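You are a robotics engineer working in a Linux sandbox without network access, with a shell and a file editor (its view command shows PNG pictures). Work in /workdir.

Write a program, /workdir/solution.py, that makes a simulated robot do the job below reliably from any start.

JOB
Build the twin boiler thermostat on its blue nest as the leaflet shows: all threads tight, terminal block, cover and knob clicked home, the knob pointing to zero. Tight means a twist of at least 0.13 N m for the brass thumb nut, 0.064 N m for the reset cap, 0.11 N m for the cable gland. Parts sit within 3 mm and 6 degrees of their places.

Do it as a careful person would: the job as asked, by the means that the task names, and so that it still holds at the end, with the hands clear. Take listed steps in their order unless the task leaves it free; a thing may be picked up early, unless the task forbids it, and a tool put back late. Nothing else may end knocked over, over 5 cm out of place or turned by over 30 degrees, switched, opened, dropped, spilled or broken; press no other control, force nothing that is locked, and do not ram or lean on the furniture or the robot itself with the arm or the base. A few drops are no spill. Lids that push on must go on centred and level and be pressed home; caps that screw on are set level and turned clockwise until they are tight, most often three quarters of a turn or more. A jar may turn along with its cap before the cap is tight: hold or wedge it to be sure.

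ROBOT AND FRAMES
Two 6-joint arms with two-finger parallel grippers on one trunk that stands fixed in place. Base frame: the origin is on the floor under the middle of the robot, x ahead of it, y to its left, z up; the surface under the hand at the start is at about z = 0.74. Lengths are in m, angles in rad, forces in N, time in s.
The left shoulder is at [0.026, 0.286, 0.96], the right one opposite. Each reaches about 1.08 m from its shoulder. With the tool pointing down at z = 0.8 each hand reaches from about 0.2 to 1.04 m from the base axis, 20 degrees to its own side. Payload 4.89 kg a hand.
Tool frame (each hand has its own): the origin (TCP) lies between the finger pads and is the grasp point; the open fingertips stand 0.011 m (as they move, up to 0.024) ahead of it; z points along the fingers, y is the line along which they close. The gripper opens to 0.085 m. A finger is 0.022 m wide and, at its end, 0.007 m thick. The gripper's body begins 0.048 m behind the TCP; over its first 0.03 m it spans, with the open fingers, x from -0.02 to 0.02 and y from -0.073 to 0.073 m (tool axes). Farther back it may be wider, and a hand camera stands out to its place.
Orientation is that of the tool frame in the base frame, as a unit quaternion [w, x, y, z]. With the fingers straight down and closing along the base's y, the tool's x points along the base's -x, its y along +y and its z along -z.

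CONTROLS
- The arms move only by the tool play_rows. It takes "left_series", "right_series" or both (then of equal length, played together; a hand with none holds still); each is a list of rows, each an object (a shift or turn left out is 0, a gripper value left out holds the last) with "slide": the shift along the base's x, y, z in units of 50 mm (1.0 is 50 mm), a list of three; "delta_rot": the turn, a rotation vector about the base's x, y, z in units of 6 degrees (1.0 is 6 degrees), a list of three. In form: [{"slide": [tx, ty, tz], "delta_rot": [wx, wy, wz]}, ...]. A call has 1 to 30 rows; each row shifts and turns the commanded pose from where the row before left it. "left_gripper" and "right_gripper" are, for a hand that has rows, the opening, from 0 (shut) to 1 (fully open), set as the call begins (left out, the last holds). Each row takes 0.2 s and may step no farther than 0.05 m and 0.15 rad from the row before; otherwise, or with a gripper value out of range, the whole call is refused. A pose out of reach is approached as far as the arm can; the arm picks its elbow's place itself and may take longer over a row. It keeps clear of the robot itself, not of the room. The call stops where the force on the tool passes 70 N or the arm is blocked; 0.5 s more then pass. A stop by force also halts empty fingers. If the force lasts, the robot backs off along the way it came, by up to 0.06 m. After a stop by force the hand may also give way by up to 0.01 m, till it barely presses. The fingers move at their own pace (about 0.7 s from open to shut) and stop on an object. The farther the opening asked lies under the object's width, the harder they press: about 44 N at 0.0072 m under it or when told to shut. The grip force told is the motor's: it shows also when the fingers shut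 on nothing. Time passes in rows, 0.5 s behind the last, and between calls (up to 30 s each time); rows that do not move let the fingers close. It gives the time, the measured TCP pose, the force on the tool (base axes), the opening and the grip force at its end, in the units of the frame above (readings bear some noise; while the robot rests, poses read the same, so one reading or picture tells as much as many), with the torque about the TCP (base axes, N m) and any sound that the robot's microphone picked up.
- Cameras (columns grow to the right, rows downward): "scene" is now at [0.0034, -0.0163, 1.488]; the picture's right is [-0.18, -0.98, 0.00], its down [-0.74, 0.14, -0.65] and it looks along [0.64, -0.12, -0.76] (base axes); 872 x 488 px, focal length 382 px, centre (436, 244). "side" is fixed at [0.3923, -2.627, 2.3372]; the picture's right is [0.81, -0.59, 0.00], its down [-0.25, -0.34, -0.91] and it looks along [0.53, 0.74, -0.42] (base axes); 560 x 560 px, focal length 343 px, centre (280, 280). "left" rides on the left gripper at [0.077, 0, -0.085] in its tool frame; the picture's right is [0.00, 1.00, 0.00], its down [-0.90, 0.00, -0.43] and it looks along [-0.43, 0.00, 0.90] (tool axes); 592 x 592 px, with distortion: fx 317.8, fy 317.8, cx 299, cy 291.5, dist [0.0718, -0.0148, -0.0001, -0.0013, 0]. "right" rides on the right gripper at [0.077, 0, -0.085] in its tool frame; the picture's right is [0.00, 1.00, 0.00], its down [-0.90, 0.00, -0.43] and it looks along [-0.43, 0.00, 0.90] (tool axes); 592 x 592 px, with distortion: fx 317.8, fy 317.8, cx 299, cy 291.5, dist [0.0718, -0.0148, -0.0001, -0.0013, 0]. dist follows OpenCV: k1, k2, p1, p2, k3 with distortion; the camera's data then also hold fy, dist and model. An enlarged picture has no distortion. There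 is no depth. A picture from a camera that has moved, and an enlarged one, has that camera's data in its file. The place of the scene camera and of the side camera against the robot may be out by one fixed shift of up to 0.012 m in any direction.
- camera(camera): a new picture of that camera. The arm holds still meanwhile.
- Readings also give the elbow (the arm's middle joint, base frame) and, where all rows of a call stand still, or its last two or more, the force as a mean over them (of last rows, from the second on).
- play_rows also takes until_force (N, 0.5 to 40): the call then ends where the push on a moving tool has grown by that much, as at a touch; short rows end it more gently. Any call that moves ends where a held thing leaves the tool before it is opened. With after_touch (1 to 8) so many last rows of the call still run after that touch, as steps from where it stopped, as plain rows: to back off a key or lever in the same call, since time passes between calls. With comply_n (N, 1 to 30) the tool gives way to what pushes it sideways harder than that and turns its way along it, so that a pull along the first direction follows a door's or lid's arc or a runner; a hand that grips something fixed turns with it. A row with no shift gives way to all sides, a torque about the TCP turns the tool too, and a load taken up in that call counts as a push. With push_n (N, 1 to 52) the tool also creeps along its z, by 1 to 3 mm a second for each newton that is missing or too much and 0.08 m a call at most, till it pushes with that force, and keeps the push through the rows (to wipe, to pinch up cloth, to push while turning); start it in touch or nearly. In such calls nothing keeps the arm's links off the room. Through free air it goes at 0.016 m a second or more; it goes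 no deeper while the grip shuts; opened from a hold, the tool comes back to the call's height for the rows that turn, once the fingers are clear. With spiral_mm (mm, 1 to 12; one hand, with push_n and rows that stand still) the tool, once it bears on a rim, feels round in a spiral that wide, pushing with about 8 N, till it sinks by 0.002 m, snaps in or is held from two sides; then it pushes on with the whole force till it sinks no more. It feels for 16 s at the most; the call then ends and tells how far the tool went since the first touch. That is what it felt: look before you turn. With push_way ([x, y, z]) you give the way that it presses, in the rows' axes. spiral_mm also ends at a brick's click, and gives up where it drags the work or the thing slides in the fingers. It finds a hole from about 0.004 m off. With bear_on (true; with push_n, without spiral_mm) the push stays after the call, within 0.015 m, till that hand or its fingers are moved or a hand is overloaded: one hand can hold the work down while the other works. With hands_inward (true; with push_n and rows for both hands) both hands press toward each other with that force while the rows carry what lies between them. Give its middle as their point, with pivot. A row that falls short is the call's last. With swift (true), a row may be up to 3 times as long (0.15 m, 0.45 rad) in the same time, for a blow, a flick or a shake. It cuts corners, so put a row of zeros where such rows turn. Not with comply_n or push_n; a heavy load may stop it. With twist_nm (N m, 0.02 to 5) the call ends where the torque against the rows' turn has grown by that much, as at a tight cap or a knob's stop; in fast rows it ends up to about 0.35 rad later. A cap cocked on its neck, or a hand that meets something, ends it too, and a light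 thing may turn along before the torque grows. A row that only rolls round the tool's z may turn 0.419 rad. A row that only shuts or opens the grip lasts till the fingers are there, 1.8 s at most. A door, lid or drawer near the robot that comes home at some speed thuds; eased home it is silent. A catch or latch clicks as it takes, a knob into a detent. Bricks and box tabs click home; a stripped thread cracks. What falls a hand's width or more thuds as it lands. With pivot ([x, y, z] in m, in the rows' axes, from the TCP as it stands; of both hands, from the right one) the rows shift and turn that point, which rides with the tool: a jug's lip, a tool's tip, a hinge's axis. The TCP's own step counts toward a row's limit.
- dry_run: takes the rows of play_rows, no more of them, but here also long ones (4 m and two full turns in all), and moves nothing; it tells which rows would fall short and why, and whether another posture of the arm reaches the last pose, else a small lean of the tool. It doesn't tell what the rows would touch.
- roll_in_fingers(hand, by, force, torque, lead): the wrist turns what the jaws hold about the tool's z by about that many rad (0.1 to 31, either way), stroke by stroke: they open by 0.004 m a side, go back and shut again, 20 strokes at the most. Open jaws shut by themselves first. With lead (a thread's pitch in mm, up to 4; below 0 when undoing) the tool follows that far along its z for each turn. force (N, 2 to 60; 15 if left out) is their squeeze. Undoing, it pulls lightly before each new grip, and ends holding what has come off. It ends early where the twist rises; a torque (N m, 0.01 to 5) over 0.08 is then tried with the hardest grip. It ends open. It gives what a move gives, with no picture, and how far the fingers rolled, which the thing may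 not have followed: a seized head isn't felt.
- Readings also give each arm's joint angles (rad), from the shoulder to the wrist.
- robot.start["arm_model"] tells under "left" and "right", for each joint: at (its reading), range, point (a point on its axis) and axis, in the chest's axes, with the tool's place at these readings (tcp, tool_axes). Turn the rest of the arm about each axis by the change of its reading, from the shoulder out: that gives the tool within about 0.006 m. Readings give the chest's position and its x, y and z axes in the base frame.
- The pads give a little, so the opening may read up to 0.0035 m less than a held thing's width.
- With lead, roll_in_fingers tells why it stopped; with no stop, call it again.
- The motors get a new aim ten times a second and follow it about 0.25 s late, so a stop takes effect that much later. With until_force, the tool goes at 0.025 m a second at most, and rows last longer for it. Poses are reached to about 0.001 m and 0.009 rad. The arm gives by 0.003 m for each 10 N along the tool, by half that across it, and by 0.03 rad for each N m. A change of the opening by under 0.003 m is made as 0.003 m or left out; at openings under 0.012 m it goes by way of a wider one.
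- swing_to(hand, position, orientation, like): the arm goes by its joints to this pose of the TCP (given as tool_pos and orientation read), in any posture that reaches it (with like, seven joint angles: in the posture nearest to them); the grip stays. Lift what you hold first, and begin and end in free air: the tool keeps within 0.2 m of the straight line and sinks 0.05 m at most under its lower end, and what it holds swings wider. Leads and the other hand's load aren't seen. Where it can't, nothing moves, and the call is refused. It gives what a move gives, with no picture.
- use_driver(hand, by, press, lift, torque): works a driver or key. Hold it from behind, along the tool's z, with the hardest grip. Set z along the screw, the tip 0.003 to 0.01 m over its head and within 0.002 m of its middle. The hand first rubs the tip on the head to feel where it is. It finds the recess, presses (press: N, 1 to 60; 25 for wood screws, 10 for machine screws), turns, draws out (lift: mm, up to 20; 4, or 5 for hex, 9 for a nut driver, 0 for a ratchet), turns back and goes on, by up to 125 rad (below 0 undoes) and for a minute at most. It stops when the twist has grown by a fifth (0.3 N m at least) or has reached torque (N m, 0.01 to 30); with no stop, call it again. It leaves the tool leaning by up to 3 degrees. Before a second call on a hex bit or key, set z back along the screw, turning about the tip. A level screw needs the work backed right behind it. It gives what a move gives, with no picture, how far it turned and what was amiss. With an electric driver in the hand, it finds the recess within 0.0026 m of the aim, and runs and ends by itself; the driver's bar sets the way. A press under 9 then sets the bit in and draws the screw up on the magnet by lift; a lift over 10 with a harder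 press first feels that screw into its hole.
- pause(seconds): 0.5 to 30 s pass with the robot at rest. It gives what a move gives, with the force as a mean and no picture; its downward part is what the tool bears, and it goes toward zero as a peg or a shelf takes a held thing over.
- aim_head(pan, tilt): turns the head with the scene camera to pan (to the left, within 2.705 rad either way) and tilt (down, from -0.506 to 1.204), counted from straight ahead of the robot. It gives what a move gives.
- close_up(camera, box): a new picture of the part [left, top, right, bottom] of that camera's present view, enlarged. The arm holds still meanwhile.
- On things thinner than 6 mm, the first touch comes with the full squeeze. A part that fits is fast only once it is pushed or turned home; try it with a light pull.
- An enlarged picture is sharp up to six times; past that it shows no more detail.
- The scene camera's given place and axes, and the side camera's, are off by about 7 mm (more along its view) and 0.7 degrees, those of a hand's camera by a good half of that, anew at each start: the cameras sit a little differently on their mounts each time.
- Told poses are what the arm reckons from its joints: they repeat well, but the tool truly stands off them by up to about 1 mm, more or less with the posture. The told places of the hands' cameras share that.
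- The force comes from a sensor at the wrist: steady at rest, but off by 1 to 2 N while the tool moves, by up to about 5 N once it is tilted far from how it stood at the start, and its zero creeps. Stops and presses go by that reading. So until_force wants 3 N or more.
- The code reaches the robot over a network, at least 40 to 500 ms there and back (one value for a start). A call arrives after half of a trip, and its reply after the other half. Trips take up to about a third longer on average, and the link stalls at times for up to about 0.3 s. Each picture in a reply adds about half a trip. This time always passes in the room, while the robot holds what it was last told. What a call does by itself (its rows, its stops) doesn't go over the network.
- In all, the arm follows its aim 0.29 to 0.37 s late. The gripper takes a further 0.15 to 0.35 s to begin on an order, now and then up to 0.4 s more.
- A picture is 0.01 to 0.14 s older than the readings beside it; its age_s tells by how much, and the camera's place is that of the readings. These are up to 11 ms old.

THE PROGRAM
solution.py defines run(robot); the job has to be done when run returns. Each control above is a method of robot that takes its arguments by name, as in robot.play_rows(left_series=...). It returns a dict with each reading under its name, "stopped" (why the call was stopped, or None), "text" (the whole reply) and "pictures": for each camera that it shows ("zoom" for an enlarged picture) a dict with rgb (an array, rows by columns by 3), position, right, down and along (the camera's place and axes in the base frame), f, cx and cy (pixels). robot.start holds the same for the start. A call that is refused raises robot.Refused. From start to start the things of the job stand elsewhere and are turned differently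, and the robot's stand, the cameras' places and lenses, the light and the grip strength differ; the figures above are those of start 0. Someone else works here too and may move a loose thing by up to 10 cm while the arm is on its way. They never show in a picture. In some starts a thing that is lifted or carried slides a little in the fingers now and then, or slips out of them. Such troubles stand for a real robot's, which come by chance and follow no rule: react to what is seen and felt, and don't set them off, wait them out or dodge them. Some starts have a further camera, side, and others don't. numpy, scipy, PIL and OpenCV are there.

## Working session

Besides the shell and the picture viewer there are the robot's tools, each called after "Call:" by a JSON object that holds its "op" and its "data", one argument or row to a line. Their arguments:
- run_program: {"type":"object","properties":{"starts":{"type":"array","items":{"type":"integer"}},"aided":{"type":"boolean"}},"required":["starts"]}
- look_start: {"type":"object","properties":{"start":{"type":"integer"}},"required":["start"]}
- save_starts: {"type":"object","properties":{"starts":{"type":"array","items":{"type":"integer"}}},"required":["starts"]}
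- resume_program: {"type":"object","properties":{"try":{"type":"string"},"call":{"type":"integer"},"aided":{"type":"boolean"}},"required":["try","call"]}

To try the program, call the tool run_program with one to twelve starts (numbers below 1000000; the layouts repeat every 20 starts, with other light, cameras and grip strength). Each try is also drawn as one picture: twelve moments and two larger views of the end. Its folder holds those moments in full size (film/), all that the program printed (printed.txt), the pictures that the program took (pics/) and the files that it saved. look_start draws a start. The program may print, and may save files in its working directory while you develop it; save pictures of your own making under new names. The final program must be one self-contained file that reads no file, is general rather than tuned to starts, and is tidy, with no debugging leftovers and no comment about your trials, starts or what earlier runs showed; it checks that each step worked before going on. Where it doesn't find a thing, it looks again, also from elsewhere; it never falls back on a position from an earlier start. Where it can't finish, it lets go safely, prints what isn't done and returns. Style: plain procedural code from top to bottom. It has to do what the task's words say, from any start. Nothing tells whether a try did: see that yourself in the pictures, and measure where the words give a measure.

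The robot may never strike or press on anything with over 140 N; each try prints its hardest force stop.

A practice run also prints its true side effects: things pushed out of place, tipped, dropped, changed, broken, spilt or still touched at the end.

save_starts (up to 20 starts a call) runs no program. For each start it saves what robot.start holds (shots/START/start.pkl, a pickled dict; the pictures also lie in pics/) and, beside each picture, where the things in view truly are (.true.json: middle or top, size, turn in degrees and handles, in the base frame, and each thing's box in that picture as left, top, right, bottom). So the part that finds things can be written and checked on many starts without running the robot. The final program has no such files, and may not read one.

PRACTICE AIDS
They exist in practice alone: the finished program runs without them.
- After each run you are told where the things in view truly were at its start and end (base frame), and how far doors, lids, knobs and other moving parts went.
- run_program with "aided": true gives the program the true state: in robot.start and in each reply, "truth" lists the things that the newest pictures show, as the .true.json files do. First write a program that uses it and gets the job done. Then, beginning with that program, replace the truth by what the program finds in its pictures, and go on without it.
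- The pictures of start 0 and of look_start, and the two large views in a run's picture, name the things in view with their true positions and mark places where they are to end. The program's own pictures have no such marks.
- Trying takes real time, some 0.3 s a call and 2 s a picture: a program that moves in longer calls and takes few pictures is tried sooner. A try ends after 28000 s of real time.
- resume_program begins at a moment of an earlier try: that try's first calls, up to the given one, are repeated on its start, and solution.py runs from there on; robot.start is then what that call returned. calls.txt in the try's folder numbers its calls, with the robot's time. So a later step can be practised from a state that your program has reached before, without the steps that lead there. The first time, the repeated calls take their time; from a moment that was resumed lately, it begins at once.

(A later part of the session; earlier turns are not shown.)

```bash
cd /workdir; cat src/30_edges.py src/40_arm.py
```

```text
# ---------------------------------------------------------------- fitting models to the edges in pictures


def make_view(picture, camera):
    told = frame(np.column_stack([picture['right'], picture['down'], picture['along']]), picture['position'])
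    return SimpleNamespace(rgb=picture['rgb'], f=picture['f'], centre=np.array([picture['cx'], picture['cy']]) - 0.5,
                           told=told, camera=camera, blockers=[], cache={}, whole=None)


def eye_pose(view):
    return view.told @ MOUNT_ERROR[view.camera]


def pixels(view, local):
    """Pixel places of points given in the camera's frame."""
    return view.centre + view.f * local[..., :2] / np.maximum(local[..., 2:], 1e-3)


def inside(view, uv, margin=2.0):
    return np.all((uv > margin) & (uv < np.array(view.rgb.shape[1::-1]) - 1 - margin), axis=-1)


def lookup(image, uv):
    return cv2.remap(image, np.ascontiguousarray(uv, np.float32), None, cv2.INTER_LINEAR,
                     borderMode=cv2.BORDER_REPLICATE)


def gradients(view, blur):
    """Per pixel, the colour change as a structure tensor (xx - yy, 2 xy, xx + yy), in grey levels per edge."""
    if blur not in view.cache:
        soft = cv2.GaussianBlur(view.rgb.astype(np.float32), (0, 0), blur)
        gain = np.hypot(blur, 1.0) * 2.5 / 8 / np.sqrt((soft.mean(axis=2, keepdims=True) + 30) / 110)
        gx, gy = (cv2.Sobel(soft, cv2.CV_32F, i, 1 - i) * gain for i in (1, 0))
        xx, yy, xy = (gx * gx).mean(axis=2), (gy * gy).mean(axis=2), (gx * gy).mean(axis=2)
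        view.cache[blur] = np.dstack([xx - yy, 2 * xy, xx + yy]).astype(np.float32)
    return view.cache[blur]


def screened(view, model, pose, points, others):
    """Which of the model's points are hidden by itself, by the gripper or by the other things."""
    eye, world, result = eye_pose(view)[:3, 3], apply(pose, points), np.zeros(len(points), bool)
    middle = apply(pose, model.middle) - eye
    for other, place in [(model, pose), *view.blockers, *others]:
        centre = place[:3, :3] @ other.middle + place[:3, 3] - eye
        apart = centre - middle * min(max(centre @ middle / (middle @ middle), 0), 1)
        if apart @ apart < (other.radius + model.radius) ** 2 and not result.all():
            back = inverse(place)
            result[~result] = hidden(other, apply(back, world[~result]), apply(back, eye))
    return result


def unblocked(view, model, pose, points, others):
    """Which of the model's points lie in the picture and are hidden by nothing."""
    seen = inside(view, pixels(view, apply(inverse(eye_pose(view)) @ pose, points)))
    seen[seen] = ~screened(view, model, pose, points[seen], others)
    return seen


def facing_edges(model, eye):
    """The edge samples that are an outline or a sharp crease as seen from the eye (in the model's frame)."""
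    front = np.einsum('nkj,nj->nk', model.faces, eye - model.points) > 0
    return np.flatnonzero((front[:, 0] != front[:, 1]) | (model.sharp & front[:, 0]))


def edge_normals(view, local, points, tangents):
    uv = pixels(view, apply(local, points))
    along = (pixels(view, apply(local, points + 0.1 * MM * tangents)) - uv) / (0.1 * MM)
    return uv, unit(along[:, ::-1] * [1, -1]), np.linalg.norm(along, axis=1)


def match_edges(view, model, pose, reach, others=()):
    """For each visible edge sample, the picture's edges that lie within reach across it."""
    local = inverse(eye_pose(view)) @ pose
    chosen = facing_edges(model, inverse(local)[:3, 3])
    full = model.weights[chosen].sum()
    chosen = chosen[unblocked(view, model, pose, model.points[chosen], others)]
    if len(chosen) < 8:
        return None
    points = model.points[chosen]
    uv, normals, stretch = edge_normals(view, local, points, model.tangents[chosen])
    scale = view.f / apply(local, model.middle)[2]
    step = max(reach * scale / 12, 0.4)
    offsets = np.arange(-13, 14) * step
    tensor = lookup(gradients(view, 0.8 if step < 0.9 else 1.5 if step < 2 else 3.0),
                    uv[:, None] + offsets[None, :, None] * normals[:, None])
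    across = tensor[..., 0] * (normals[:, :1] ** 2 - normals[:, 1:] ** 2) + tensor[..., 1] * 2 * normals[:, :1] * normals[:, 1:]
    profile = np.sqrt(np.maximum(1.8 * across - 0.8 * tensor[..., 2], 0))
    before, middle, after = profile[:, :-2], profile[:, 1:-1], profile[:, 2:]
    peaks = np.where((middle >= before) & (middle > after), middle, 0)
    places = offsets[1:-1] + step * np.clip(0.5 * (after - before) / np.maximum(2 * middle - before - after, 1e-6), -0.5, 0.5)
    best = np.argsort(-peaks, axis=1)[:, :4]
    peaks = np.take_along_axis(peaks, best, axis=1)
    return SimpleNamespace(
        view=view, chosen=chosen, full=full, points=points, normals=normals, scale=scale,
        targets=np.sum(uv * normals, axis=1)[:, None] + np.take_along_axis(places, best, axis=1),
        strength=peaks ** 2 / (peaks ** 2 + 12.0 ** 2) * (0.5 + 0.5 * peaks / (peaks[:, :1] + 1e-6)),
        weights=model.weights[chosen] * np.minimum(stretch / scale, 1))


def across_edges(match, local):
    return np.sum(pixels(match.view, apply(local, match.points)) * match.normals, axis=1)


def assign(match, now, width):
    """Soft assignment of samples to picture edges: the pull on each (m) and how far it is to be trusted."""
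    off = (match.targets - now[:, None]) / match.scale
    liking = match.strength * np.exp(-0.5 * (off / max(width, 0.8 / match.scale)) ** 2)
    total = liking.sum(axis=1)
    return (liking * off).sum(axis=1) / (total + 1e-9), match.weights * total / (total + 0.25), liking.max(axis=1)


def solve(matches, locate, x, spread, width):
    """Gauss-Newton on x, where locate(x, match) is the model's pose in that match's camera and x is about zero +- spread."""
    now = [across_edges(m, locate(x, m)) for m in matches]
    slopes = [np.column_stack([across_edges(m, locate(x + 1e-5 * e, m)) - base for e in np.eye(len(x))]) / (1e-5 * m.scale)
              for m, base in zip(matches, now)]
    change = np.zeros(len(x))
    for share in (1.0, 0.8, 0.65, 0.5, 0.5):
        lhs, rhs = np.diag(1 / spread ** 2), -(x + change) / spread ** 2
        for match, base, slope in zip(matches, now, slopes):
            pull, trust, _ = assign(match, base + slope @ change * match.scale, width * share)
            trust = trust * min(0.25, 40 / match.weights.sum()) / max(0.25 * MM, width * share, 1 / match.scale) ** 2
            lhs += slope.T @ (slope * trust[:, None])
            rhs += slope.T @ (pull * trust)
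        change += np.linalg.solve(lhs, rhs)
    return x + change


def edge_score(matches, locate, width=0.4 * MM):
    """The share of the visible edges that the pictures bear out."""
    found = sum(m.weights @ assign(m, across_edges(m, locate(m)), width)[2] for m in matches)
    return found / max(sum(m.weights.sum() for m in matches), 0.3 * matches[0].full)


def fit_group(things, pivot, views, reach, spread, others=()):
    """The motion that brings rigidly joined things onto the pictures' edges, and how well they then agree.
    spread holds the doubt in their given poses, along and about the pivot's axes."""
    spread, x, tails = np.asarray(spread, float), np.zeros(6), [inverse(pivot) @ pose for _, pose in things]

    def locate(values, match):
        return match.head @ twist(values) @ match.tail

    while True:
        moved, matches = [(model, pivot @ twist(x) @ tail) for (model, _), tail in zip(things, tails)], []
        for view, (i, (model, pose)) in product(views, enumerate(moved)):
            match = match_edges(view, model, pose, reach, [*others, *moved[:i], *moved[i + 1:]])
            if match:
                match.head, match.tail = inverse(eye_pose(view)) @ pivot, tails[i]
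                matches.append(match)
        if not matches:
            return np.eye(4), 0.0
        x = solve(matches, locate, x, spread, reach / 2.2)
        if reach < 0.8 * MM:
            return pivot @ twist(x) @ inverse(pivot), edge_score(matches, lambda m: locate(x, m))
        reach /= 2


def fit_pose(model, pose, views, reach, spread, others=()):
    """A pose refined on the pictures' edges, and how well they bear it out."""
    motion, score = fit_group([(model, pose)], frame(pos=apply(pose, model.middle)), views, reach, spread, others)
    return motion @ pose, score


# ---------------------------------------------------------------- the arms

SIDE = {'left': 1, 'right': -1}
UPPER_ARM, FOREARM, WRIST_OFFSET, WRIST_DROP, TOOL_LENGTH = 0.425, 0.392, 0.134, 0.1, 0.242
ARM_RADIUS, FULL_GAP = 0.06, 85.0
DOWN = np.diag([-1.0, 1.0, -1.0])
CAMERA_MOUNT = frame(turn([0, -np.radians(25.5), 0]) @ turn([0, 0, np.pi / 2]), (0.077, 0, -0.085))
MOUNT_ERROR = {'scene': np.eye(4), 'left': np.eye(4), 'right': np.eye(4)}

cell = SimpleNamespace(robot=None, reading={}, table=0.74, nest=None, fixtures={}, parts=[], walls=[], held=None,
                       working=None, drift={hand: np.zeros(3) for hand in SIDE}, offset={hand: np.zeros(3) for hand in SIDE})


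def arm_base(hand):
    return np.array([0.06, 0.42 * SIDE[hand], 0.96])


def dot(a, b):
    return np.sum(a * b, axis=-1)


def posture(hand, tools):
    """For a stack of tool poses: joint angles, whether the arm gets there, and balls that cover its forearm and wrist."""
    side, x, z = SIDE[hand], tools[:, :3, 0], tools[:, :3, 2]
    wrist = tools[:, :3, 3] - TOOL_LENGTH * z - arm_base(hand)
    reach = np.hypot(wrist[:, 0], wrist[:, 1])
    pan = np.arctan2(wrist[:, 1], wrist[:, 0]) + side * np.arcsin(np.minimum(WRIST_OFFSET / reach, 1))
    out = np.column_stack([np.cos(pan), np.sin(pan), 0 * pan])
    across = np.cross(UP, out)
    drop = unit(np.cross(z, across))
    knuckle = wrist - WRIST_DROP * drop
    bend = (dot(knuckle, out) ** 2 + knuckle[:, 2] ** 2 - UPPER_ARM ** 2 - FOREARM ** 2) / (2 * UPPER_ARM * FOREARM)
    elbow = np.arccos(np.clip(bend, -1, 1))
    lift = np.arctan2(dot(knuckle, out), knuckle[:, 2]) - np.arctan2(FOREARM * np.sin(elbow), UPPER_ARM + FOREARM * np.cos(elbow))
    pitch, lean = np.arctan2(-drop[:, 2], dot(drop, out)), np.arcsin(np.clip(dot(z, across), -1, 1))
    roll = np.arctan2(dot(np.cross(-drop, x), z), -dot(drop, x))
    able = (bend < 0.95) & (elbow < 2.65) & (reach > 0.25) & (np.abs(roll) < 2.9) & (np.abs(lean) < 1.15) & (np.abs(pitch) < 1.35)
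    forearm = out * np.sin(lift + elbow)[:, None] + UP * np.cos(lift + elbow)[:, None]
    balls = [wrist + k * z for k in (-0.01, 0.04, 0.08)] + [knuckle + k * side * across for k in (0, 0.06, 0.135)] \
        + [knuckle + 0.127 * side * across - k * forearm for k in (0.08, 0.16, 0.24)] + [(wrist + knuckle) / 2]
    return np.column_stack([pan, lift, elbow, pitch, lean, roll]), able, np.stack(balls, axis=1) + arm_base(hand)


def tool_axes(joints):
    """The tool's orientations for a stack of joint angles."""
    angles = np.column_stack([joints[:, 0], joints[:, 3], joints[:, 4], -joints[:, 5]])
    return (Rotation.from_euler('ZYX', angles[:, :3]) * Rotation.from_euler('z', angles[:, 3:])).as_matrix() @ DOWN


def fingertip(gap):
    """How far the fingertips stand ahead of the tool's origin at this opening (mm)."""
    return np.sqrt(57.15 ** 2 - (gap / 2 - 6) ** 2) - 32.95


def gripper_boxes(gap, closed=None):
    """Boxes (x0, x1, y0, y1, z0, z1 in mm) over one half of the gripper, as it closes from gap to closed."""
    closed = gap if closed is None else closed
    inner, outer, tip = closed / 2, gap / 2, max(fingertip(gap), fingertip(closed))
    return np.array([[-11, 11, inner, outer + 7.5, tip - 40, tip],
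                     [-8, 8, inner + 7, outer + 14, tip - 40, tip - 5.5],
                     [-15, 15, max(inner - 2, 0), outer + 23, tip - 54, tip - 36],
                     [-19.5, 19.5, max(inner - 12, 0), min(outer + 38, 74), -60, tip - 44],
                     [-15, 15, 20, min(outer + 54, 75), -60, tip - 56],
                     [-20, 20, 0, 75, -102, -48],
                     [-38, 38, 0, 38, -150, -98],
                     [-58, -35, 0, 22, -120, -82],
                     [30, 66, 0, 12, -140, -100],
                     [64, 99, 0, 17, -122, -84]])


@lru_cache(maxsize=None)
def gripper_shape(gap, count=None):
    return shape(16, *[box(x0, x1, *sorted((s * y0, s * y1)), z0, z1, 'dark')
                       for x0, x1, y0, y1, z0, z1 in gripper_boxes(gap)[:count] for s in (-1, 1)])


def order(name, **arguments):
    """One call to the robot; its readings are kept."""
    reply = getattr(cell.robot, name)(**arguments)
    cell.reading.update({key: value for key, value in reply.items() if key.startswith(tuple(SIDE))})
    return reply


def tool(hand):
    """The tool's pose, brought in line with the place last told for its camera."""
    w, x, y, z = cell.reading[hand + '_orientation']
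    return frame(Rotation.from_quat([x, y, z, w]).as_matrix(), cell.reading[hand + '_tool_pos'] + cell.drift[hand])


def finger_gap(hand):
    return cell.reading[hand + '_finger_gap'] / MM


def play(hand, poses, gap=None, **options):
    """Take the tool through these poses, one to a row. Tells whether it got to the last."""
    poses = [tool(hand)] + list(poses)
    rows = [{'slide': ((b[:3, 3] - a[:3, 3]) / 0.05).tolist(),
             'delta_rot': (np.degrees(rotvec(b[:3, :3] @ a[:3, :3].T)) / 6).tolist()} for a, b in zip(poses, poses[1:])]
    if gap is not None:
        options[hand + '_gripper'] = float(np.clip(gap / FULL_GAP, 0, 1))
    for first in range(0, len(rows), 30):
        stopped = order('play_rows', **{hand + '_series': rows[first:first + 30]}, **options)['stopped']
        error = inverse(poses[min(first + 30, len(rows))]) @ tool(hand)
        if stopped or np.linalg.norm(error[:3, 3]) > 5 * MM or np.linalg.norm(rotvec(error[:3, :3])) > 0.06:
            return False
    return True


def line(start, goal, step=0.045):
    shift, swing = goal[:3, 3] - start[:3, 3], rotvec(goal[:3, :3] @ start[:3, :3].T)
    count = int(max(np.linalg.norm(shift) / step, np.linalg.norm(swing) / 0.14)) + 1
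    return [frame(turn(swing * k) @ start[:3, :3], start[:3, 3] + shift * k) for k in np.arange(1, count + 1) / count]


def move(hand, goal, step=0.045, gap=None, **options):
    return play(hand, line(tool(hand), goal, step), gap, **options)


def set_gap(hand, gap):
    return play(hand, [tool(hand)], gap)


# ---------------------------------------------------------------- travelling over the bench

GRID, GRID_CORNER, GRID_SIZE = 0.005, np.array([-0.2, -1.4]), np.array([400, 560])
LOWEST_FLIGHT = 0.075


def obstacles(*ignored):
    """Everything known to stand on the bench, as (model, pose) pairs."""
    loose = [(part.kind.model, part.pose) for part in cell.parts
             if part.pose is not None and part is not cell.held and not any(part is other for other in ignored)]
    return list(cell.fixtures.values()) + cell.walls + loose


def grid_index(points):
    index = np.clip(((points[..., :2] - GRID_CORNER) / GRID).astype(int), 0, GRID_SIZE - 1)
    return index[..., 0], index[..., 1]


def skylines(things, margin):
    """Height maps of these things, widened for the hand and for the arm."""
    heights = np.full(GRID_SIZE, cell.table, np.float32)
    for model, pose in things:
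        points = apply(pose, model.cloud)
        np.maximum.at(heights, grid_index(points), points[:, 2])
    sizes = [2 * round(width / GRID) + 1 for width in (margin, margin + ARM_RADIUS)]
    return [cv2.dilate(heights, cv2.getStructuringElement(cv2.MORPH_ELLIPSE, (n, n))) for n in sizes]


def hand_points(hand, gap):
    """Points over the gripper and what it holds, in the tool's frame."""
    points = gripper_shape(round(gap)).cloud
    if cell.held is not None and cell.held.hand == hand:
        cloud = cell.held.kind.model.cloud
        points = np.concatenate([points, apply(cell.held.in_hand, cloud[::len(cloud) // 300 + 1])])
    return points


def lift_needed(hand, poses, points, maps, margin, floor):
    """How far each pose has to rise to clear the height maps by the margin and stay above the floor."""
    balls = posture(hand, poses)[2]
    world = points @ poses[:, :3, :3].transpose(0, 2, 1) + poses[:, None, :3, 3]
    for_hand = np.maximum(maps[0][grid_index(world)] + margin, floor) - world[..., 2]
    for_arm = maps[1][grid_index(balls)] + margin + ARM_RADIUS - balls[..., 2]
    return np.maximum(np.maximum(for_hand.max(axis=1), for_arm.max(axis=1)), 0)


def sweep(hand, start, goal):
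    """Poses close together along a straight line, with the wrist's joints turning evenly."""
    first, last = posture(hand, np.array([start, goal]))[0]
    count = int(max(np.linalg.norm(goal[:3, 3] - start[:3, 3]) / 0.012, np.abs(last - first)[[0, 3, 4, 5]].sum() / 0.04)) + 2
    share = np.linspace(0, 1, count)[:, None]
    poses = np.tile(np.eye(4), (count, 1, 1))
    poses[:, :3, :3] = tool_axes(first + share * (last - first))
    poses[:, :3, 3] = start[:3, 3] + share * (goal[:3, 3] - start[:3, 3])
    return poses


def arch(heights):
    """The lowest profile over these heights that has no dip."""
    return np.minimum(np.maximum.accumulate(heights), np.maximum.accumulate(heights[::-1])[::-1])


def in_rows(poses, step):
    """Thin dense poses out to rows that gather speed and slow down again."""
    turns = np.einsum('nij,nij->n', poses[1:, :3, :3], poses[:-1, :3, :3])
    effort = np.maximum(np.linalg.norm(np.diff(poses[:, :3, 3], axis=0), axis=1) / step,
                        np.arccos(np.clip((turns - 1) / 2, -1, 1)) / 0.14)
    done = np.concatenate([[0], np.cumsum(effort + 1e-9)])
    steps = np.ones(int(done[-1]) + 2)
    steps[[0, -1]] = 0.5
    rows = []
    for place in np.interp(np.cumsum(steps) / steps.sum() * done[-1], done, np.arange(len(poses))):
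        index = min(int(place), len(poses) - 2)
        a, b, share = poses[index], poses[index + 1], place - index
        rows.append(frame(turn(share * rotvec(b[:3, :3] @ a[:3, :3].T)) @ a[:3, :3], a[:3, 3] + share * (b[:3, 3] - a[:3, 3])))
    return rows


def route(hand, start, goal, gap):
    """Rows up from start, over everything on the bench, and down to goal; None if there is no way."""
    maps, points = skylines(obstacles(), 0.02), hand_points(hand, gap)
    middle = (start[:3, 3] + goal[:3, 3]) / 2
    nearer = middle - 0.15 * unit((middle - arm_base(hand)) * [1, 1, 0])
    detours = ([], [frame(start[:3, :3], goal[:3, 3])], [frame(goal[:3, :3], start[:3, 3])],
               [frame(start[:3, :3], nearer), frame(goal[:3, :3], nearer)])
    ways = []
    for detour in detours:
        stops = [start, *detour, goal]
        poses = np.concatenate([sweep(hand, a, b) for a, b in zip(stops, stops[1:])])
        poses[:, 2, 3] = arch(poses[:, 2, 3] + lift_needed(hand, poses, points, maps, 0.02, cell.table + LOWEST_FLIGHT))
        joints, able, _ = posture(hand, poses)
        if (able | (joints[:, 2] > 0.15) & (joints[:, 2] < 2.8) & (np.abs(joints[:, 5]) < 3)).all():
            rows = in_rows(np.concatenate([[start], poses, [goal]]), 0.046)
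            ways.append((len(rows) + 60 * poses[:, 2, 3].max(), rows))
            if poses[:, 2, 3].max() < max(start[2, 3], goal[2, 3], cell.table + 0.15) + 0.03:
                break
    return min(ways, key=lambda way: way[0])[1] if ways else None


def park_pose(hand):
    return frame(DOWN, (0.42, 0.62 * SIDE[hand], 1.1))


def travel(hand, goal, gap=None):
    """Bring a hand to goal through free air, with the other hand out of its way. Tells whether it got there."""
    if cell.working not in (None, hand):
        idle, cell.working = cell.working, None
        travel(idle, park_pose(idle))
    cell.working = hand
    rows = route(hand, tool(hand), goal, max(finger_gap(hand), gap or 0))
    return rows is not None and play(hand, rows, gap)


# ---------------------------------------------------------------- taking pictures


def hand_picture(hand, column, row, half):
    """An enlarged picture of the hand camera's view around this pixel."""
    half = np.clip(half, 49.5, 296)
    column, row = np.clip([column, row], half, 592 - half)
    reply = order('close_up', camera=hand, box=[float(v) for v in (column - half, row - half, column + half, row + half)])
    view = make_view(reply['pictures']['zoom'], hand)
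    view.told = shifted(view.told, cell.offset[hand])
    view.tool = view.told @ inverse(CAMERA_MOUNT)
    cell.drift[hand] = cell.drift[hand] + view.tool[:3, 3] - tool(hand)[:3, 3]
    view.blockers = [(gripper_shape(round(finger_gap(hand)), 6), view.tool)]
    if cell.held is not None and cell.held.hand == hand:
        view.blockers.append((cell.held.kind.model, view.tool @ cell.held.in_hand))
    return view


def picture_of(hand, points, margin):
    """An enlarged picture that holds these points and a margin around them."""
    local = apply(inverse(tool(hand) @ CAMERA_MOUNT @ MOUNT_ERROR[hand]), points)
    depth = np.maximum(local[:, 2:], 0.02)
    slopes = np.clip(local[:, :2] / depth, -1, 1)
    uv = (299, 291.5) + 317.8 * slopes * (1 + 0.065 * np.sum(slopes ** 2, axis=1, keepdims=True))
    low, high = (uv - 317.8 * margin / depth).min(axis=0), (uv + 317.8 * margin / depth).max(axis=0)
    return hand_picture(hand, *(low + high) / 2, (high - low).max() / 2)


def viewpoint(hand, target, distance, heading, slant):
    """The tool pose whose camera sees target from that distance, looking along heading, slant away from straight down."""
    sight = turn([0, 0, heading]) @ [np.sin(slant), 0, -np.cos(slant)]
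    right = turn([0, 0, heading]) @ [0, -1, 0]
    axes = np.column_stack([right, np.cross(sight, right), sight]) @ turn([-0.26, 0, 0])
    return frame(axes, target - distance * sight) @ inverse(CAMERA_MOUNT)


def good_viewpoint(hand, target, distance, heading, slant):
    """The first of some viewpoints near the one asked for that the arm gets to without touching anything."""
    changes = [(1, 0, 0, 0), (1, 0, -0.17, 0), (1.15, 0, -0.17, 0), (1, 0.45, -0.1, 0), (1, -0.45, -0.1, 0), (0.88, 0, -0.17, 0),
               (1, 0, -0.17, 0.08), (1, 0.45, -0.1, 0.08), (1, -0.45, -0.1, 0.08), (1.3, 0, -0.3, 0)]
    home = unit((arm_base(hand) - target) * [1, 1, 0])
    poses = np.array([viewpoint(hand, target + nearer * home, distance * scale, heading + swing, slant + tip)
                      for scale, swing, tip, nearer in changes])
    clear = lift_needed(hand, poses, hand_points(hand, FULL_GAP), skylines(obstacles(), 0.02), 0.02, cell.table + LOWEST_FLIGHT) == 0
    good = np.flatnonzero(posture(hand, poses)[1] & clear)
    return poses[good[0]] if len(good) else None
```

```bash
cd /workdir; cat src/50_find.py src/55_bench.py
```

```text
# ---------------------------------------------------------------- searching pictures for a model

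DIRECTIONS = 8
COLOURS = ('blue', 'red', 'green', 'brass', 'copper', 'cream', 'white', 'grey', 'steel', 'dark', 'bench', 'paper')
PALE = ('cream', 'white', 'grey', 'steel', 'dark', 'paper')
CREAM = {camera: np.array([225.0, 215.0, 187.0]) for camera in MOUNT_ERROR}


def edge_maps(view, slack):
    """For each direction of edge, how clearly (in per cent) one runs within slack pixels; shrunk by half the slack."""
    if view.whole is not None:
        lines = cv2.dilate(view.lines, np.ones((slack + 3, slack + 3)))[::slack // 2, ::slack // 2]
        return edge_maps(view.whole, slack) >> lines.astype(np.int8)
    if ('edges', slack) not in view.cache:
        tensor, size, maps = gradients(view, 0.8 if slack <= 2 else 1.5), 2 * slack - 1, []
        for a in 2 * np.pi * np.arange(DIRECTIONS) / DIRECTIONS:
            power = np.maximum(tensor @ np.float32([1.8 * np.cos(a), 1.8 * np.sin(a), -0.8]), 0)
            clear = cv2.dilate(power / (power + 15 ** 2), np.ones((size, size)))[::slack // 2, ::slack // 2]
            maps.append(cv2.blur(clear, (3, 3)) - 0.5 * cv2.blur(clear, (15, 15)))
        view.cache['edges', slack] = np.array(100 * np.array(maps), np.int8)
    return view.cache['edges', slack]


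def ramp(x, zero, one):
    return np.clip((x - zero) / (one - zero), 0, 1)


def colour_maps(view):
    """For each of COLOURS, how much (in per cent) each pixel looks like it; at half size."""
    if 'colours' not in view.cache:
        cream = CREAM[view.camera]
        soft = np.log(cv2.blur(view.rgb, (3, 3))[::2, ::2] / cream.astype(np.float32) + 0.037)
        a, b, light = soft[..., 0] - soft[..., 1], soft[..., 2] - soft[..., 1], soft.mean(axis=2)
        blue = ramp(b - a, 0.35, 0.6)
        neutral = ramp(b, -0.02, 0.05) * ramp(a, 0.15, 0.05) * (1 - blue)
        maps = {'blue': blue,
                'red': ramp(a, 0.3, 0.55) * ramp(b + 0.45 * a, -0.08, 0.06),
                'green': ramp(a + b, -0.6, -0.9) * ramp(a, -0.3, -0.5),
                'brass': ramp(b, -0.22, -0.4) * ramp(a, -0.2, -0.05) * ramp(a + 0.35 * b, 0.12, 0.02),
                'copper': ramp(a, 0.12, 0.28) * ramp(b + 0.45 * a, 0, -0.1) * ramp(a + 0.35 * b, 0, 0.1),
                'cream': ramp(light, -0.8, -0.45) * ramp(np.abs(a) + np.abs(b), 0.24, 0.14),
                'white': ramp(light, -0.7, -0.35) * ramp(np.abs(a) + np.abs(b - 0.06), 0.24, 0.14),
                'grey': neutral * ramp(light, -1.7, -1.2),
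                'steel': neutral,
                'dark': ramp(light, -1.0, -1.4) * ramp(b, -0.1, -0.02) * (1 - blue),
                'bench': ramp(a + b, -0.04, -0.14) * ramp(light, -0.3, -0.6),
                'paper': ramp(a + b, -0.14, -0.04) * ramp(light, -1.3, -0.8)}
        view.cache['colours'] = np.array([100 * maps[colour] for colour in COLOURS], np.int8)
    return view.cache['colours']


def spread_directions(count):
    height, around = 1 - (2 * np.arange(count) + 1) / count, np.pi * (3 - np.sqrt(5)) * np.arange(count)
    return np.column_stack([np.sqrt(1 - height ** 2) * np.cos(around), np.sqrt(1 - height ** 2) * np.sin(around), height])


SIGHTS = spread_directions(200)


def template(model, sight):
    """What shows from one of the standard directions: edge samples with tangents, then surface samples with colours."""
    if sight not in model.templates:
        eye = model.middle + SIGHTS[sight] * (0.3 + model.radius)
        edges = facing_edges(model, eye)
        edges = edges[~hidden(model, model.points[edges], eye)]
        lengths = np.cumsum(model.weights[edges] * np.linalg.norm(np.cross(model.tangents[edges], SIGHTS[sight]), axis=1))
        edges = edges[np.searchsorted(lengths, (np.arange(120) + 0.5) / 120 * lengths[-1])]
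        skin = np.flatnonzero(model.normals @ SIGHTS[sight] > 0.25)
        skin = skin[::len(skin) // 300 + 1]
        skin = skin[~hidden(model, model.skin[skin], eye)]
        skin = skin[np.linspace(0, len(skin) - 1, 60).astype(int)]
        paints = np.argmax(model.colours[skin, None] == COLOURS, axis=1)
        model.templates[sight] = np.block([[model.points[edges].T, model.skin[skin].T],
                                           [model.tangents[edges].T, np.tile(paints, (3, 1))]]).astype(np.float32)
    return model.templates[sight]


def summed(maps, layers, u, v, offsets):
    """Means over each row of samples with the samples moved by each offset, and the share of them that lies in the maps."""
    rows, columns = maps.shape[1:]
    valid = (u > 1) & (u < columns - 2) & (v > 1) & (v < rows - 2)
    places = np.where(valid, (layers * rows + (v + 0.5).astype(int)) * columns + (u + 0.5).astype(int), -maps.size)
    maps.flat[0] = 0
    sums = [maps.take(places + offset, mode='clip').sum(axis=1, dtype=np.int32) for offset in np.round(offsets).astype(int) @ [1, columns]]
    return np.column_stack(sums) / (100 * u.shape[1]), valid.mean(axis=1, keepdims=True)


def scan(model, poses, views, shifts, slack, stride):
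    """How well the model's edges and colours agree with the pictures, for each of the poses under each small shift."""
    sums, counts, n = np.zeros((2, len(poses), len(shifts))), np.zeros((2, len(poses), 1)), 120 // stride
    for view in views:
        local = (inverse(eye_pose(view)) @ poses).astype(np.float32)
        middles = local[:, :3, :3] @ model.middle + local[:, :3, 3]
        near = np.flatnonzero(inside(view, pixels(view, middles), -0.5 * model.radius * view.f / 0.4) & (middles[:, 2] > 0.05))
        if not len(near):
            continue
        rots, middle = local[near, :3, :3], middles[near].mean(axis=0)
        sights, which = np.unique(np.argmin((middles[near, None] @ rots)[:, 0] @ SIGHTS.T, axis=1), return_inverse=True)
        samples = np.array([template(model, sight)[:, ::stride] for sight in sights])[which]
        points, tangents = rots @ samples[:, :3] + local[near, :3, 3:], rots @ samples[:, 3:, :n]
        x, y = points[:, 0] / points[:, 2], points[:, 1] / points[:, 2]
        across = np.arctan2(x[:, :n] * tangents[:, 2] - tangents[:, 0], tangents[:, 1] - y[:, :n] * tangents[:, 2])
        u, v = x * float(view.f) + float(view.centre[0]), y * float(view.f) + float(view.centre[1])
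        offsets = pixels(view, middle + shifts @ eye_pose(view)[:3, :3]) - pixels(view, middle)
        shrink = 2 ** int(np.clip(np.round(np.log2(slack * view.f / middle[2])), 1, 5) - 1)
        bins = np.round(across / np.pi * DIRECTIONS).astype(int) % DIRECTIONS
        results = (summed(edge_maps(view, 2 * shrink), bins, u[:, :n] / shrink, v[:, :n] / shrink, offsets / shrink),
                   summed(colour_maps(view), samples[:, 3, n:].astype(int), u[:, n:] / 2, v[:, n:] / 2, offsets / 2))
        for i, (means, shares) in enumerate(results):
            sums[i, near] += means
            counts[i, near] += shares
    return np.sum(sums / (counts + 0.3) * [[[1.0]], [[0.6]]], axis=0)


def square_of_shifts(radius, step, heights=(0.0,)):
    steps = np.arange(-round(radius / step), round(radius / step) + 1) * step
    return np.array([(x, y, z) for x in steps for y in steps for z in heights])


def ranked(model, poses, views, slack, shifts=np.zeros((1, 3)), stride=1):
    """Each pose under its best shift, those that agree best with the pictures first."""
    poses = np.array(poses)
    scores = scan(model, poses, views, shifts, slack, stride)
    poses[:, :3, 3] += shifts[scores.argmax(axis=1)]
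    return poses[np.argsort(-scores.max(axis=1))]


def best_shift(model, poses, views, radius, step):
    return ranked(model, poses, views, 0.7 * step, square_of_shifts(radius, step))[0]


def share_in_view(view, model, pose):
    local = apply(inverse(eye_pose(view)) @ pose, model.cloud[::len(model.cloud) // 40 + 1])
    return np.mean(inside(view, pixels(view, local)))


def sampled_skin(view, model, pose, others):
    """Pixel places and colours of some of the model's surface samples that this picture shows."""
    local = inverse(eye_pose(view)) @ pose
    skin = np.flatnonzero(dot(model.normals, unit(inverse(local)[:3, 3] - model.skin)) > 0.3)
    skin = skin[::len(skin) // 400 + 1]
    skin = skin[unblocked(view, model, pose, model.skin[skin], others)]
    return pixels(view, apply(local, model.skin[skin])), model.colours[skin]


def colour_score(model, pose, views, others):
    """How far the pictures show the model's colours where they should be; small patches count for more than their size."""
    sums, counts = np.zeros(len(COLOURS)), np.zeros(len(COLOURS))
    for view in views:
        uv, colours = sampled_skin(view, model, pose, others)
        layers, (columns, rows) = np.argmax(colours[:, None] == COLOURS, axis=1), np.round(uv / 2).astype(int).T
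        np.add.at(sums, layers, colour_maps(view)[layers, rows, columns] / 100)
        np.add.at(counts, layers, 1)
    return np.sum(sums / np.sqrt(counts + 1e-9)) / (np.sqrt(counts).sum() + 1)


def unexplained(view, known):
    """The picture with the colours and edges that the known things account for toned down."""
    colours = colour_maps(view)
    taken, lines = np.zeros(colours.shape, np.uint8), np.zeros(view.rgb.shape[:2], np.uint8)
    for model, pose in known + view.blockers:
        local = inverse(eye_pose(view)) @ pose
        middle = apply(local, model.middle)
        if not inside(view, pixels(view, middle), -2 * view.f * model.radius / max(middle[2], 0.05)):
            continue
        for corners, paint in zip(model.slabs, model.paints):
            hull = cv2.convexHull(np.round(pixels(view, apply(local, corners)) / 2).astype(np.int32))
            cv2.fillConvexPoly(taken[COLOURS.index(paint)], hull, 1)
        uv = pixels(view, apply(local, model.points[facing_edges(model, inverse(local)[:3, 3])]))
        columns, rows = np.round(uv[inside(view, uv)]).astype(int).T
        lines[rows, columns] = 1
    pale, grow = [COLOURS.index(colour) for colour in PALE], 2 * int(view.f / 900 + 1) + 1
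    taken[pale] = taken[pale].max(axis=0)
    taken = np.array([cv2.dilate(mask, np.ones((grow, grow))) for mask in taken])
    return SimpleNamespace(**{**vars(view), 'whole': view, 'lines': lines, 'taken': taken,
                              'cache': {'colours': colours >> taken.astype(np.int8)}})


def colour_spots(views, colour, size, heights, low, high):
    """Places over a part of the bench where the pictures agree on this colour."""
    pitch, layer = max(3 * MM, size / 4), COLOURS.index(colour)
    columns, rows = ((high - low) / pitch).astype(int) + 1
    votes = np.zeros((len(heights), rows, columns, 2), np.float32)
    for view in views:
        shown = cv2.dilate(colour_maps(view)[layer] * (1 - view.taken[layer]) / np.float32(100), np.ones((3, 3)))
        layers = np.dstack([shown, np.maximum(1 - 0.8 * view.taken.max(axis=0), shown)]).astype(np.float32)
        lens = np.array([[view.f, 0, view.centre[0]], [0, view.f, view.centre[1]], [0, 0, 2]])
        for vote, height in zip(votes, heights):
            plane = (inverse(eye_pose(view)) @ cell.nest @ frame(pos=(*low, height)))[:3, [0, 1, 3]] * [pitch, pitch, 1]
            vote += cv2.warpPerspective(layers, lens @ plane, (columns, rows), flags=cv2.INTER_LINEAR | cv2.WARP_INVERSE_MAP)
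    agreed = votes[..., 0] / (votes[..., 1] + 0.1 + 0.05 * min(len(views), 10))
    agreed = np.array([cv2.GaussianBlur(level, (0, 0), size / pitch / 3) for level in agreed])
    levels, j, i = np.nonzero(agreed > max(0.2, 0.4 * agreed.max()))
    places, strength = np.column_stack([low[0] + i * pitch, low[1] + j * pitch, heights[levels]]), agreed[levels, j, i]
    spots = []
    while len(places) and len(spots) < np.clip(0.25 / size, 6, 24):
        spots.append(places[strength.argmax()])
        distance = np.linalg.norm(places - spots[-1], axis=1)
        keep = distance > max(6 * MM, size * 0.6)
        places, strength = places[keep], (strength * np.where(distance < 20 * MM + size, 0.88, 1))[keep]
    return apply(cell.nest, np.reshape(spots, (-1, 3)))


def orientations(kind, anyhow):
    """Ways in which a part of this kind is likely to lie; with anyhow, all ways."""
    model, tilts = kind.model, np.radians(np.arange(0, 181, 3))
    gap = np.clip(model.radius / 7, 3.5 * MM, 12 * MM) * (1.5 if anyhow else 1)
    ups = np.column_stack([np.sin(tilts), 0 * tilts, np.cos(tilts)]) if kind.round else spread_directions(2000)
    leans = np.arccos(np.clip((ups @ kind.rests.T).max(axis=1), -1, 1))
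    ups = np.concatenate([kind.rests, ups[np.argsort(leans)][:np.sum(anyhow | (leans < kind.lean))]])
    rots, chosen = np.array([aligning(up, UP) for up in ups]), []
    while len(rots):
        chosen.append(rots[0])
        moves = (rots - rots[0]) @ (model.corners - model.middle)[::len(model.corners) // 60 + 1].T
        rots = rots[np.linalg.norm(moves, axis=1).max(axis=1) > gap]
    spins = np.array([turn(UP * yaw) for yaw in np.linspace(0, 2 * np.pi, round(2 * np.pi * model.radius / gap), endpoint=False)])
    return np.concatenate([spins[:1 if kind.round and abs(rot[2, 2]) > 0.999 else None] @ rot for rot in chosen])


def apart(kind, a, b):
    """The farthest that a corner of the part's box lies from itself between two poses; a round part's roll aside."""
    corners = np.array([kind.model.low, kind.model.high, kind.model.middle + [0, 0, kind.model.radius / 2]])
    corners = corners * [0, 0, 1] if kind.round else corners
    return np.linalg.norm(apply(a, corners) - apply(b, corners), axis=1).max()


def overlap(model, pose, things):
    """How deep the model reaches into the bench or any of these things."""
    points = apply(pose, model.cloud[::len(model.cloud) // 300 + 1])
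    depths = [-clearance(other, apply(inverse(place), points), MM).min() for other, place in things]
    return max([cell.table - points[:, 2].min(), *depths])


def candidates(kind, views, low, high, known, anyhow):
    """Poses in which a part of this kind may lie on a part of the bench, the likeliest first."""
    model, (colour, size, marks) = kind.model, kind.mark
    rots = orientations(kind, anyhow)
    rots, marks = np.repeat(rots, len(marks), axis=0), np.tile(marks, (len(rots), 1))
    drops = dot(rots[:, 2], marks) - np.min(rots[:, 2] @ model.corners.T, axis=1)
    rise, step = 0.085 if anyhow else 0.016, np.clip(size / 5, 2.5 * MM, 5 * MM)
    if colour:
        heights = np.arange(max(drops.min() - size / 4, 2 * MM), drops.max() + rise, max(4 * MM, size / 2))
        spots = colour_spots(views, colour, size, heights, low, high)
        shifts = square_of_shifts(max(size / 3, step), step, (-step, 0, step))
    else:
        x, y = np.meshgrid(np.arange(low[0], high[0], 9 * MM), np.arange(low[1], high[1], 9 * MM))
        spots = apply(cell.nest, np.column_stack([x.ravel(), y.ravel(), 0 * x.ravel() + drops[0]]))
        rots, drops, shifts = rots[:1], drops[:1], square_of_shifts(3 * MM, 3 * MM, (0, 3 * MM))
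    for other, place in known:
        spots = spots[clearance(other, apply(inverse(place), spots), MM) > -MM]
    air = spots[:, None, 2] - cell.table - drops
    i, j = np.nonzero((air > -6 * MM - size / 2) & (air < rise))
    poses = np.tile(np.eye(4), (len(i), 1, 1))
    poses[:, :3, :3], poses[:, :3, 3] = rots[j], spots[i] - dot(rots[j], marks[j, None]) - np.minimum(air[i, j, None], 0) * UP
    if len(poses) * len(shifts) > 25000:
        poses = ranked(model, poses, views, 2.2 * step, stride=3)[:25000 // len(shifts)]
    return ranked(model, poses, views, step, shifts) if len(poses) else []


def views_of(model, pose, views, count=7):
    """The pictures that show most of a thing."""
    shares = np.array([share_in_view(view, model, pose) for view in views])
    return [views[i] for i in np.argsort(-shares, kind='stable')[:count] if shares[i] > 0.25]


def judged(kind, pose, views, known, reach):
    """The pose fitted to the pictures, and how well they bear it out; zero if they don't."""
    near = views_of(kind.model, pose, views)
    pose, edges = fit_pose(kind.model, pose, near, reach, [0.005] * 3 + [0.15] * 3, known)
    colours = colour_score(kind.model, pose, near, known)
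    print('     ', kind.name, round(edges, 2), round(colours, 2), round(overlap(kind.model, pose, known) * 1000, 1)) if DEBUG else 0
    likely = edges > 0.15 and colours > 0.2 and overlap(kind.model, pose, known) < 4 * MM
    return SimpleNamespace(pose=pose, edges=edges, colours=colours, score=(edges + 0.5 * colours) * likely)


def polished(kind, fit, views, known):
    """The best of a fit, of its close neighbours and of the same turned end for end."""
    model, step = kind.model, np.clip(kind.model.radius / 15, MM, 3 * MM)
    pivot, fits = frame(pos=model.middle), [fit]
    wobbles = [np.zeros(3), *(sign * 2.5 * step / model.radius * axis for axis in np.eye(3) for sign in (-1, 1))]
    for flip in kind.flips:
        poses = [fit.pose @ pivot @ frame(turn(flip) @ turn(wobble)) @ inverse(pivot) for wobble in wobbles]
        shifts = square_of_shifts(3 * step, step, step * np.arange(-2, 3))
        fits.append(judged(kind, ranked(model, poses, views_of(model, fit.pose, views), step, shifts)[0], views, known, 2 * step))
    return max(fits, key=lambda other: other.score)


def search(kind, views, low, high, known, anyhow=False):
    """The fit of a part of this kind that lies on a part of the bench and isn't among the known things, or None."""
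    tried, fits = [], []
    for pose in candidates(kind, [unexplained(view, known) for view in views], low, high, known, anyhow)[:1000]:
        if all(apart(kind, pose, other) > 0.6 * kind.model.radius for other in tried):
            tried.append(pose)
            fits.append(judged(kind, pose, views, known, np.clip(kind.model.radius / 6, 3 * MM, 8 * MM)))
            if len(fits) >= (4 if any(fit.score and fit.edges > 0.4 for fit in fits) else 10):
                break
    best = max(fits, key=lambda fit: fit.score, default=None)
    if best and best.score:
        best = polished(kind, best, views, known)
        return best if best.edges > 0.33 else None
    return None


# ---------------------------------------------------------------- the bench and the cameras' true places


def find_nest(view):
    """The nest's pose from a picture of the whole bench, or None."""
    x, y = np.meshgrid(np.arange(0.2, 1.2, 0.004), np.arange(-0.9, 0.9, 0.004))
    places = np.stack([x, y, np.full_like(x, cell.table + 0.02)], axis=-1)
    uv = pixels(view, apply(inverse(eye_pose(view)), places))
    blue = lookup(colour_maps(view)[COLOURS.index('blue')] / np.float32(100), uv / 2) * inside(view, uv)
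    density = cv2.GaussianBlur(blue, (0, 0), 8) - cv2.GaussianBlur(blue, (0, 0), 24)
    for _ in range(3):
        seed = places.reshape(-1, 3)[density.argmax()] - 0.02 * UP
        density[np.linalg.norm(places - seed, axis=-1) < 0.15] = -1
        poses = [frame(turn(UP * yaw), seed) for yaw in np.radians(np.arange(-170, -10, 4))]
        pose = best_shift(NEST, poses, [view], 0.05, 0.005)
        pose, score = fit_pose(NEST, pose, [view], 8 * MM, [0.01, 0.01, 0.0001, 0.001, 0.001, 0.05])
        if score > 0.35:
            return pose
    return None


def set_nest(pose):
    cell.nest = pose
    cell.fixtures = {name: (model, pose @ place) for name, (model, place) in FIXTURES.items()}


def calibrate(hand, views, extra=()):
    """Find where the hand's camera sits on its mount, from its pictures of the fixtures. Gives the nest's pose."""
    spread = np.array([0.006] * 3 + [0.008] * 3 + [0.02, 0.02, 0.0005, 0.0005, 0.0005, 0.03])

    def locate(x, match):
        return inverse(match.view.told @ twist(x[:6])) @ cell.nest @ twist(x[6:]) @ match.place

    def matched(view, model, place, pose, reach):
        match = match_edges(view, model, pose, reach)
        if match:
            match.place = place
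        return match

    matches, x = [], np.zeros(12)
    for view in views:
        if share_in_view(view, NEST, cell.nest) > 0.6:
            pose = best_shift(NEST, [cell.nest], [view], 0.03, 0.003)
            pose, score = fit_pose(NEST, pose, [view], 5 * MM, [0.01] * 3 + [0.02] * 3)
            if score > 0.3:
                matches.append(matched(view, NEST, at(), pose, 0.7 * MM))
    for width in (20, 8, 3, 1.5):
        x = solve(matches, locate, x, spread, width * MM)
    for reach in (4, 2, 1, 0.7):
        MOUNT_ERROR[hand], nest = twist(x[:6]), cell.nest @ twist(x[6:])
        matches = [matched(view, model, place, nest @ place, reach * MM) for view in views for model, place in FIXTURES.values()
                   if share_in_view(view, model, nest @ place) > 0.3]
        matches = [match for match in matches if match]
        x = solve(matches, locate, x, spread, reach * MM / 2.2)
    MOUNT_ERROR[hand] = twist(x[:6])
    return cell.nest @ twist(x[6:]), edge_score(matches, lambda match: locate(x, match))


def balance(hand, views):
    """Note how the holders' cream looks to this camera."""
    samples = []
    for view in views:
        for model, pose in cell.fixtures.values():
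            uv, colours = sampled_skin(view, model, pose, [])
            columns, rows = np.round(uv[colours == 'cream']).astype(int).T
            samples.append(view.rgb[rows, columns].astype(float))
        view.cache.pop('colours', None)
    samples = np.concatenate(samples)
    clear = samples[(samples.max(axis=1) < 250) & (samples.min(axis=1) > 90)]
    if len(clear) > 50:
        CREAM[hand] = np.median(clear / clear[:, 1:2], axis=0) * np.median(samples[:, 1])


def find_leaflet(views):
    """The pose of the leaflet's stand."""
    pose = cell.nest @ at(0, 245)
    for x, y, yaw in ((20, 8, 2.5), (4, 2, 0.5)):
        poses = [pose @ at(i * x, j * y, 0, np.radians(k * yaw)) for i in range(-10, 11) for j in range(-8, 9) for k in range(-8, 9)]
        pose = ranked(LEAFLET_FOOT, poses, views, y * MM, stride=2)[0]
    return ranked(LEAFLET, [pose @ at(x) for x in range(-48, 49, 3)], views, 5 * MM)[0]
```

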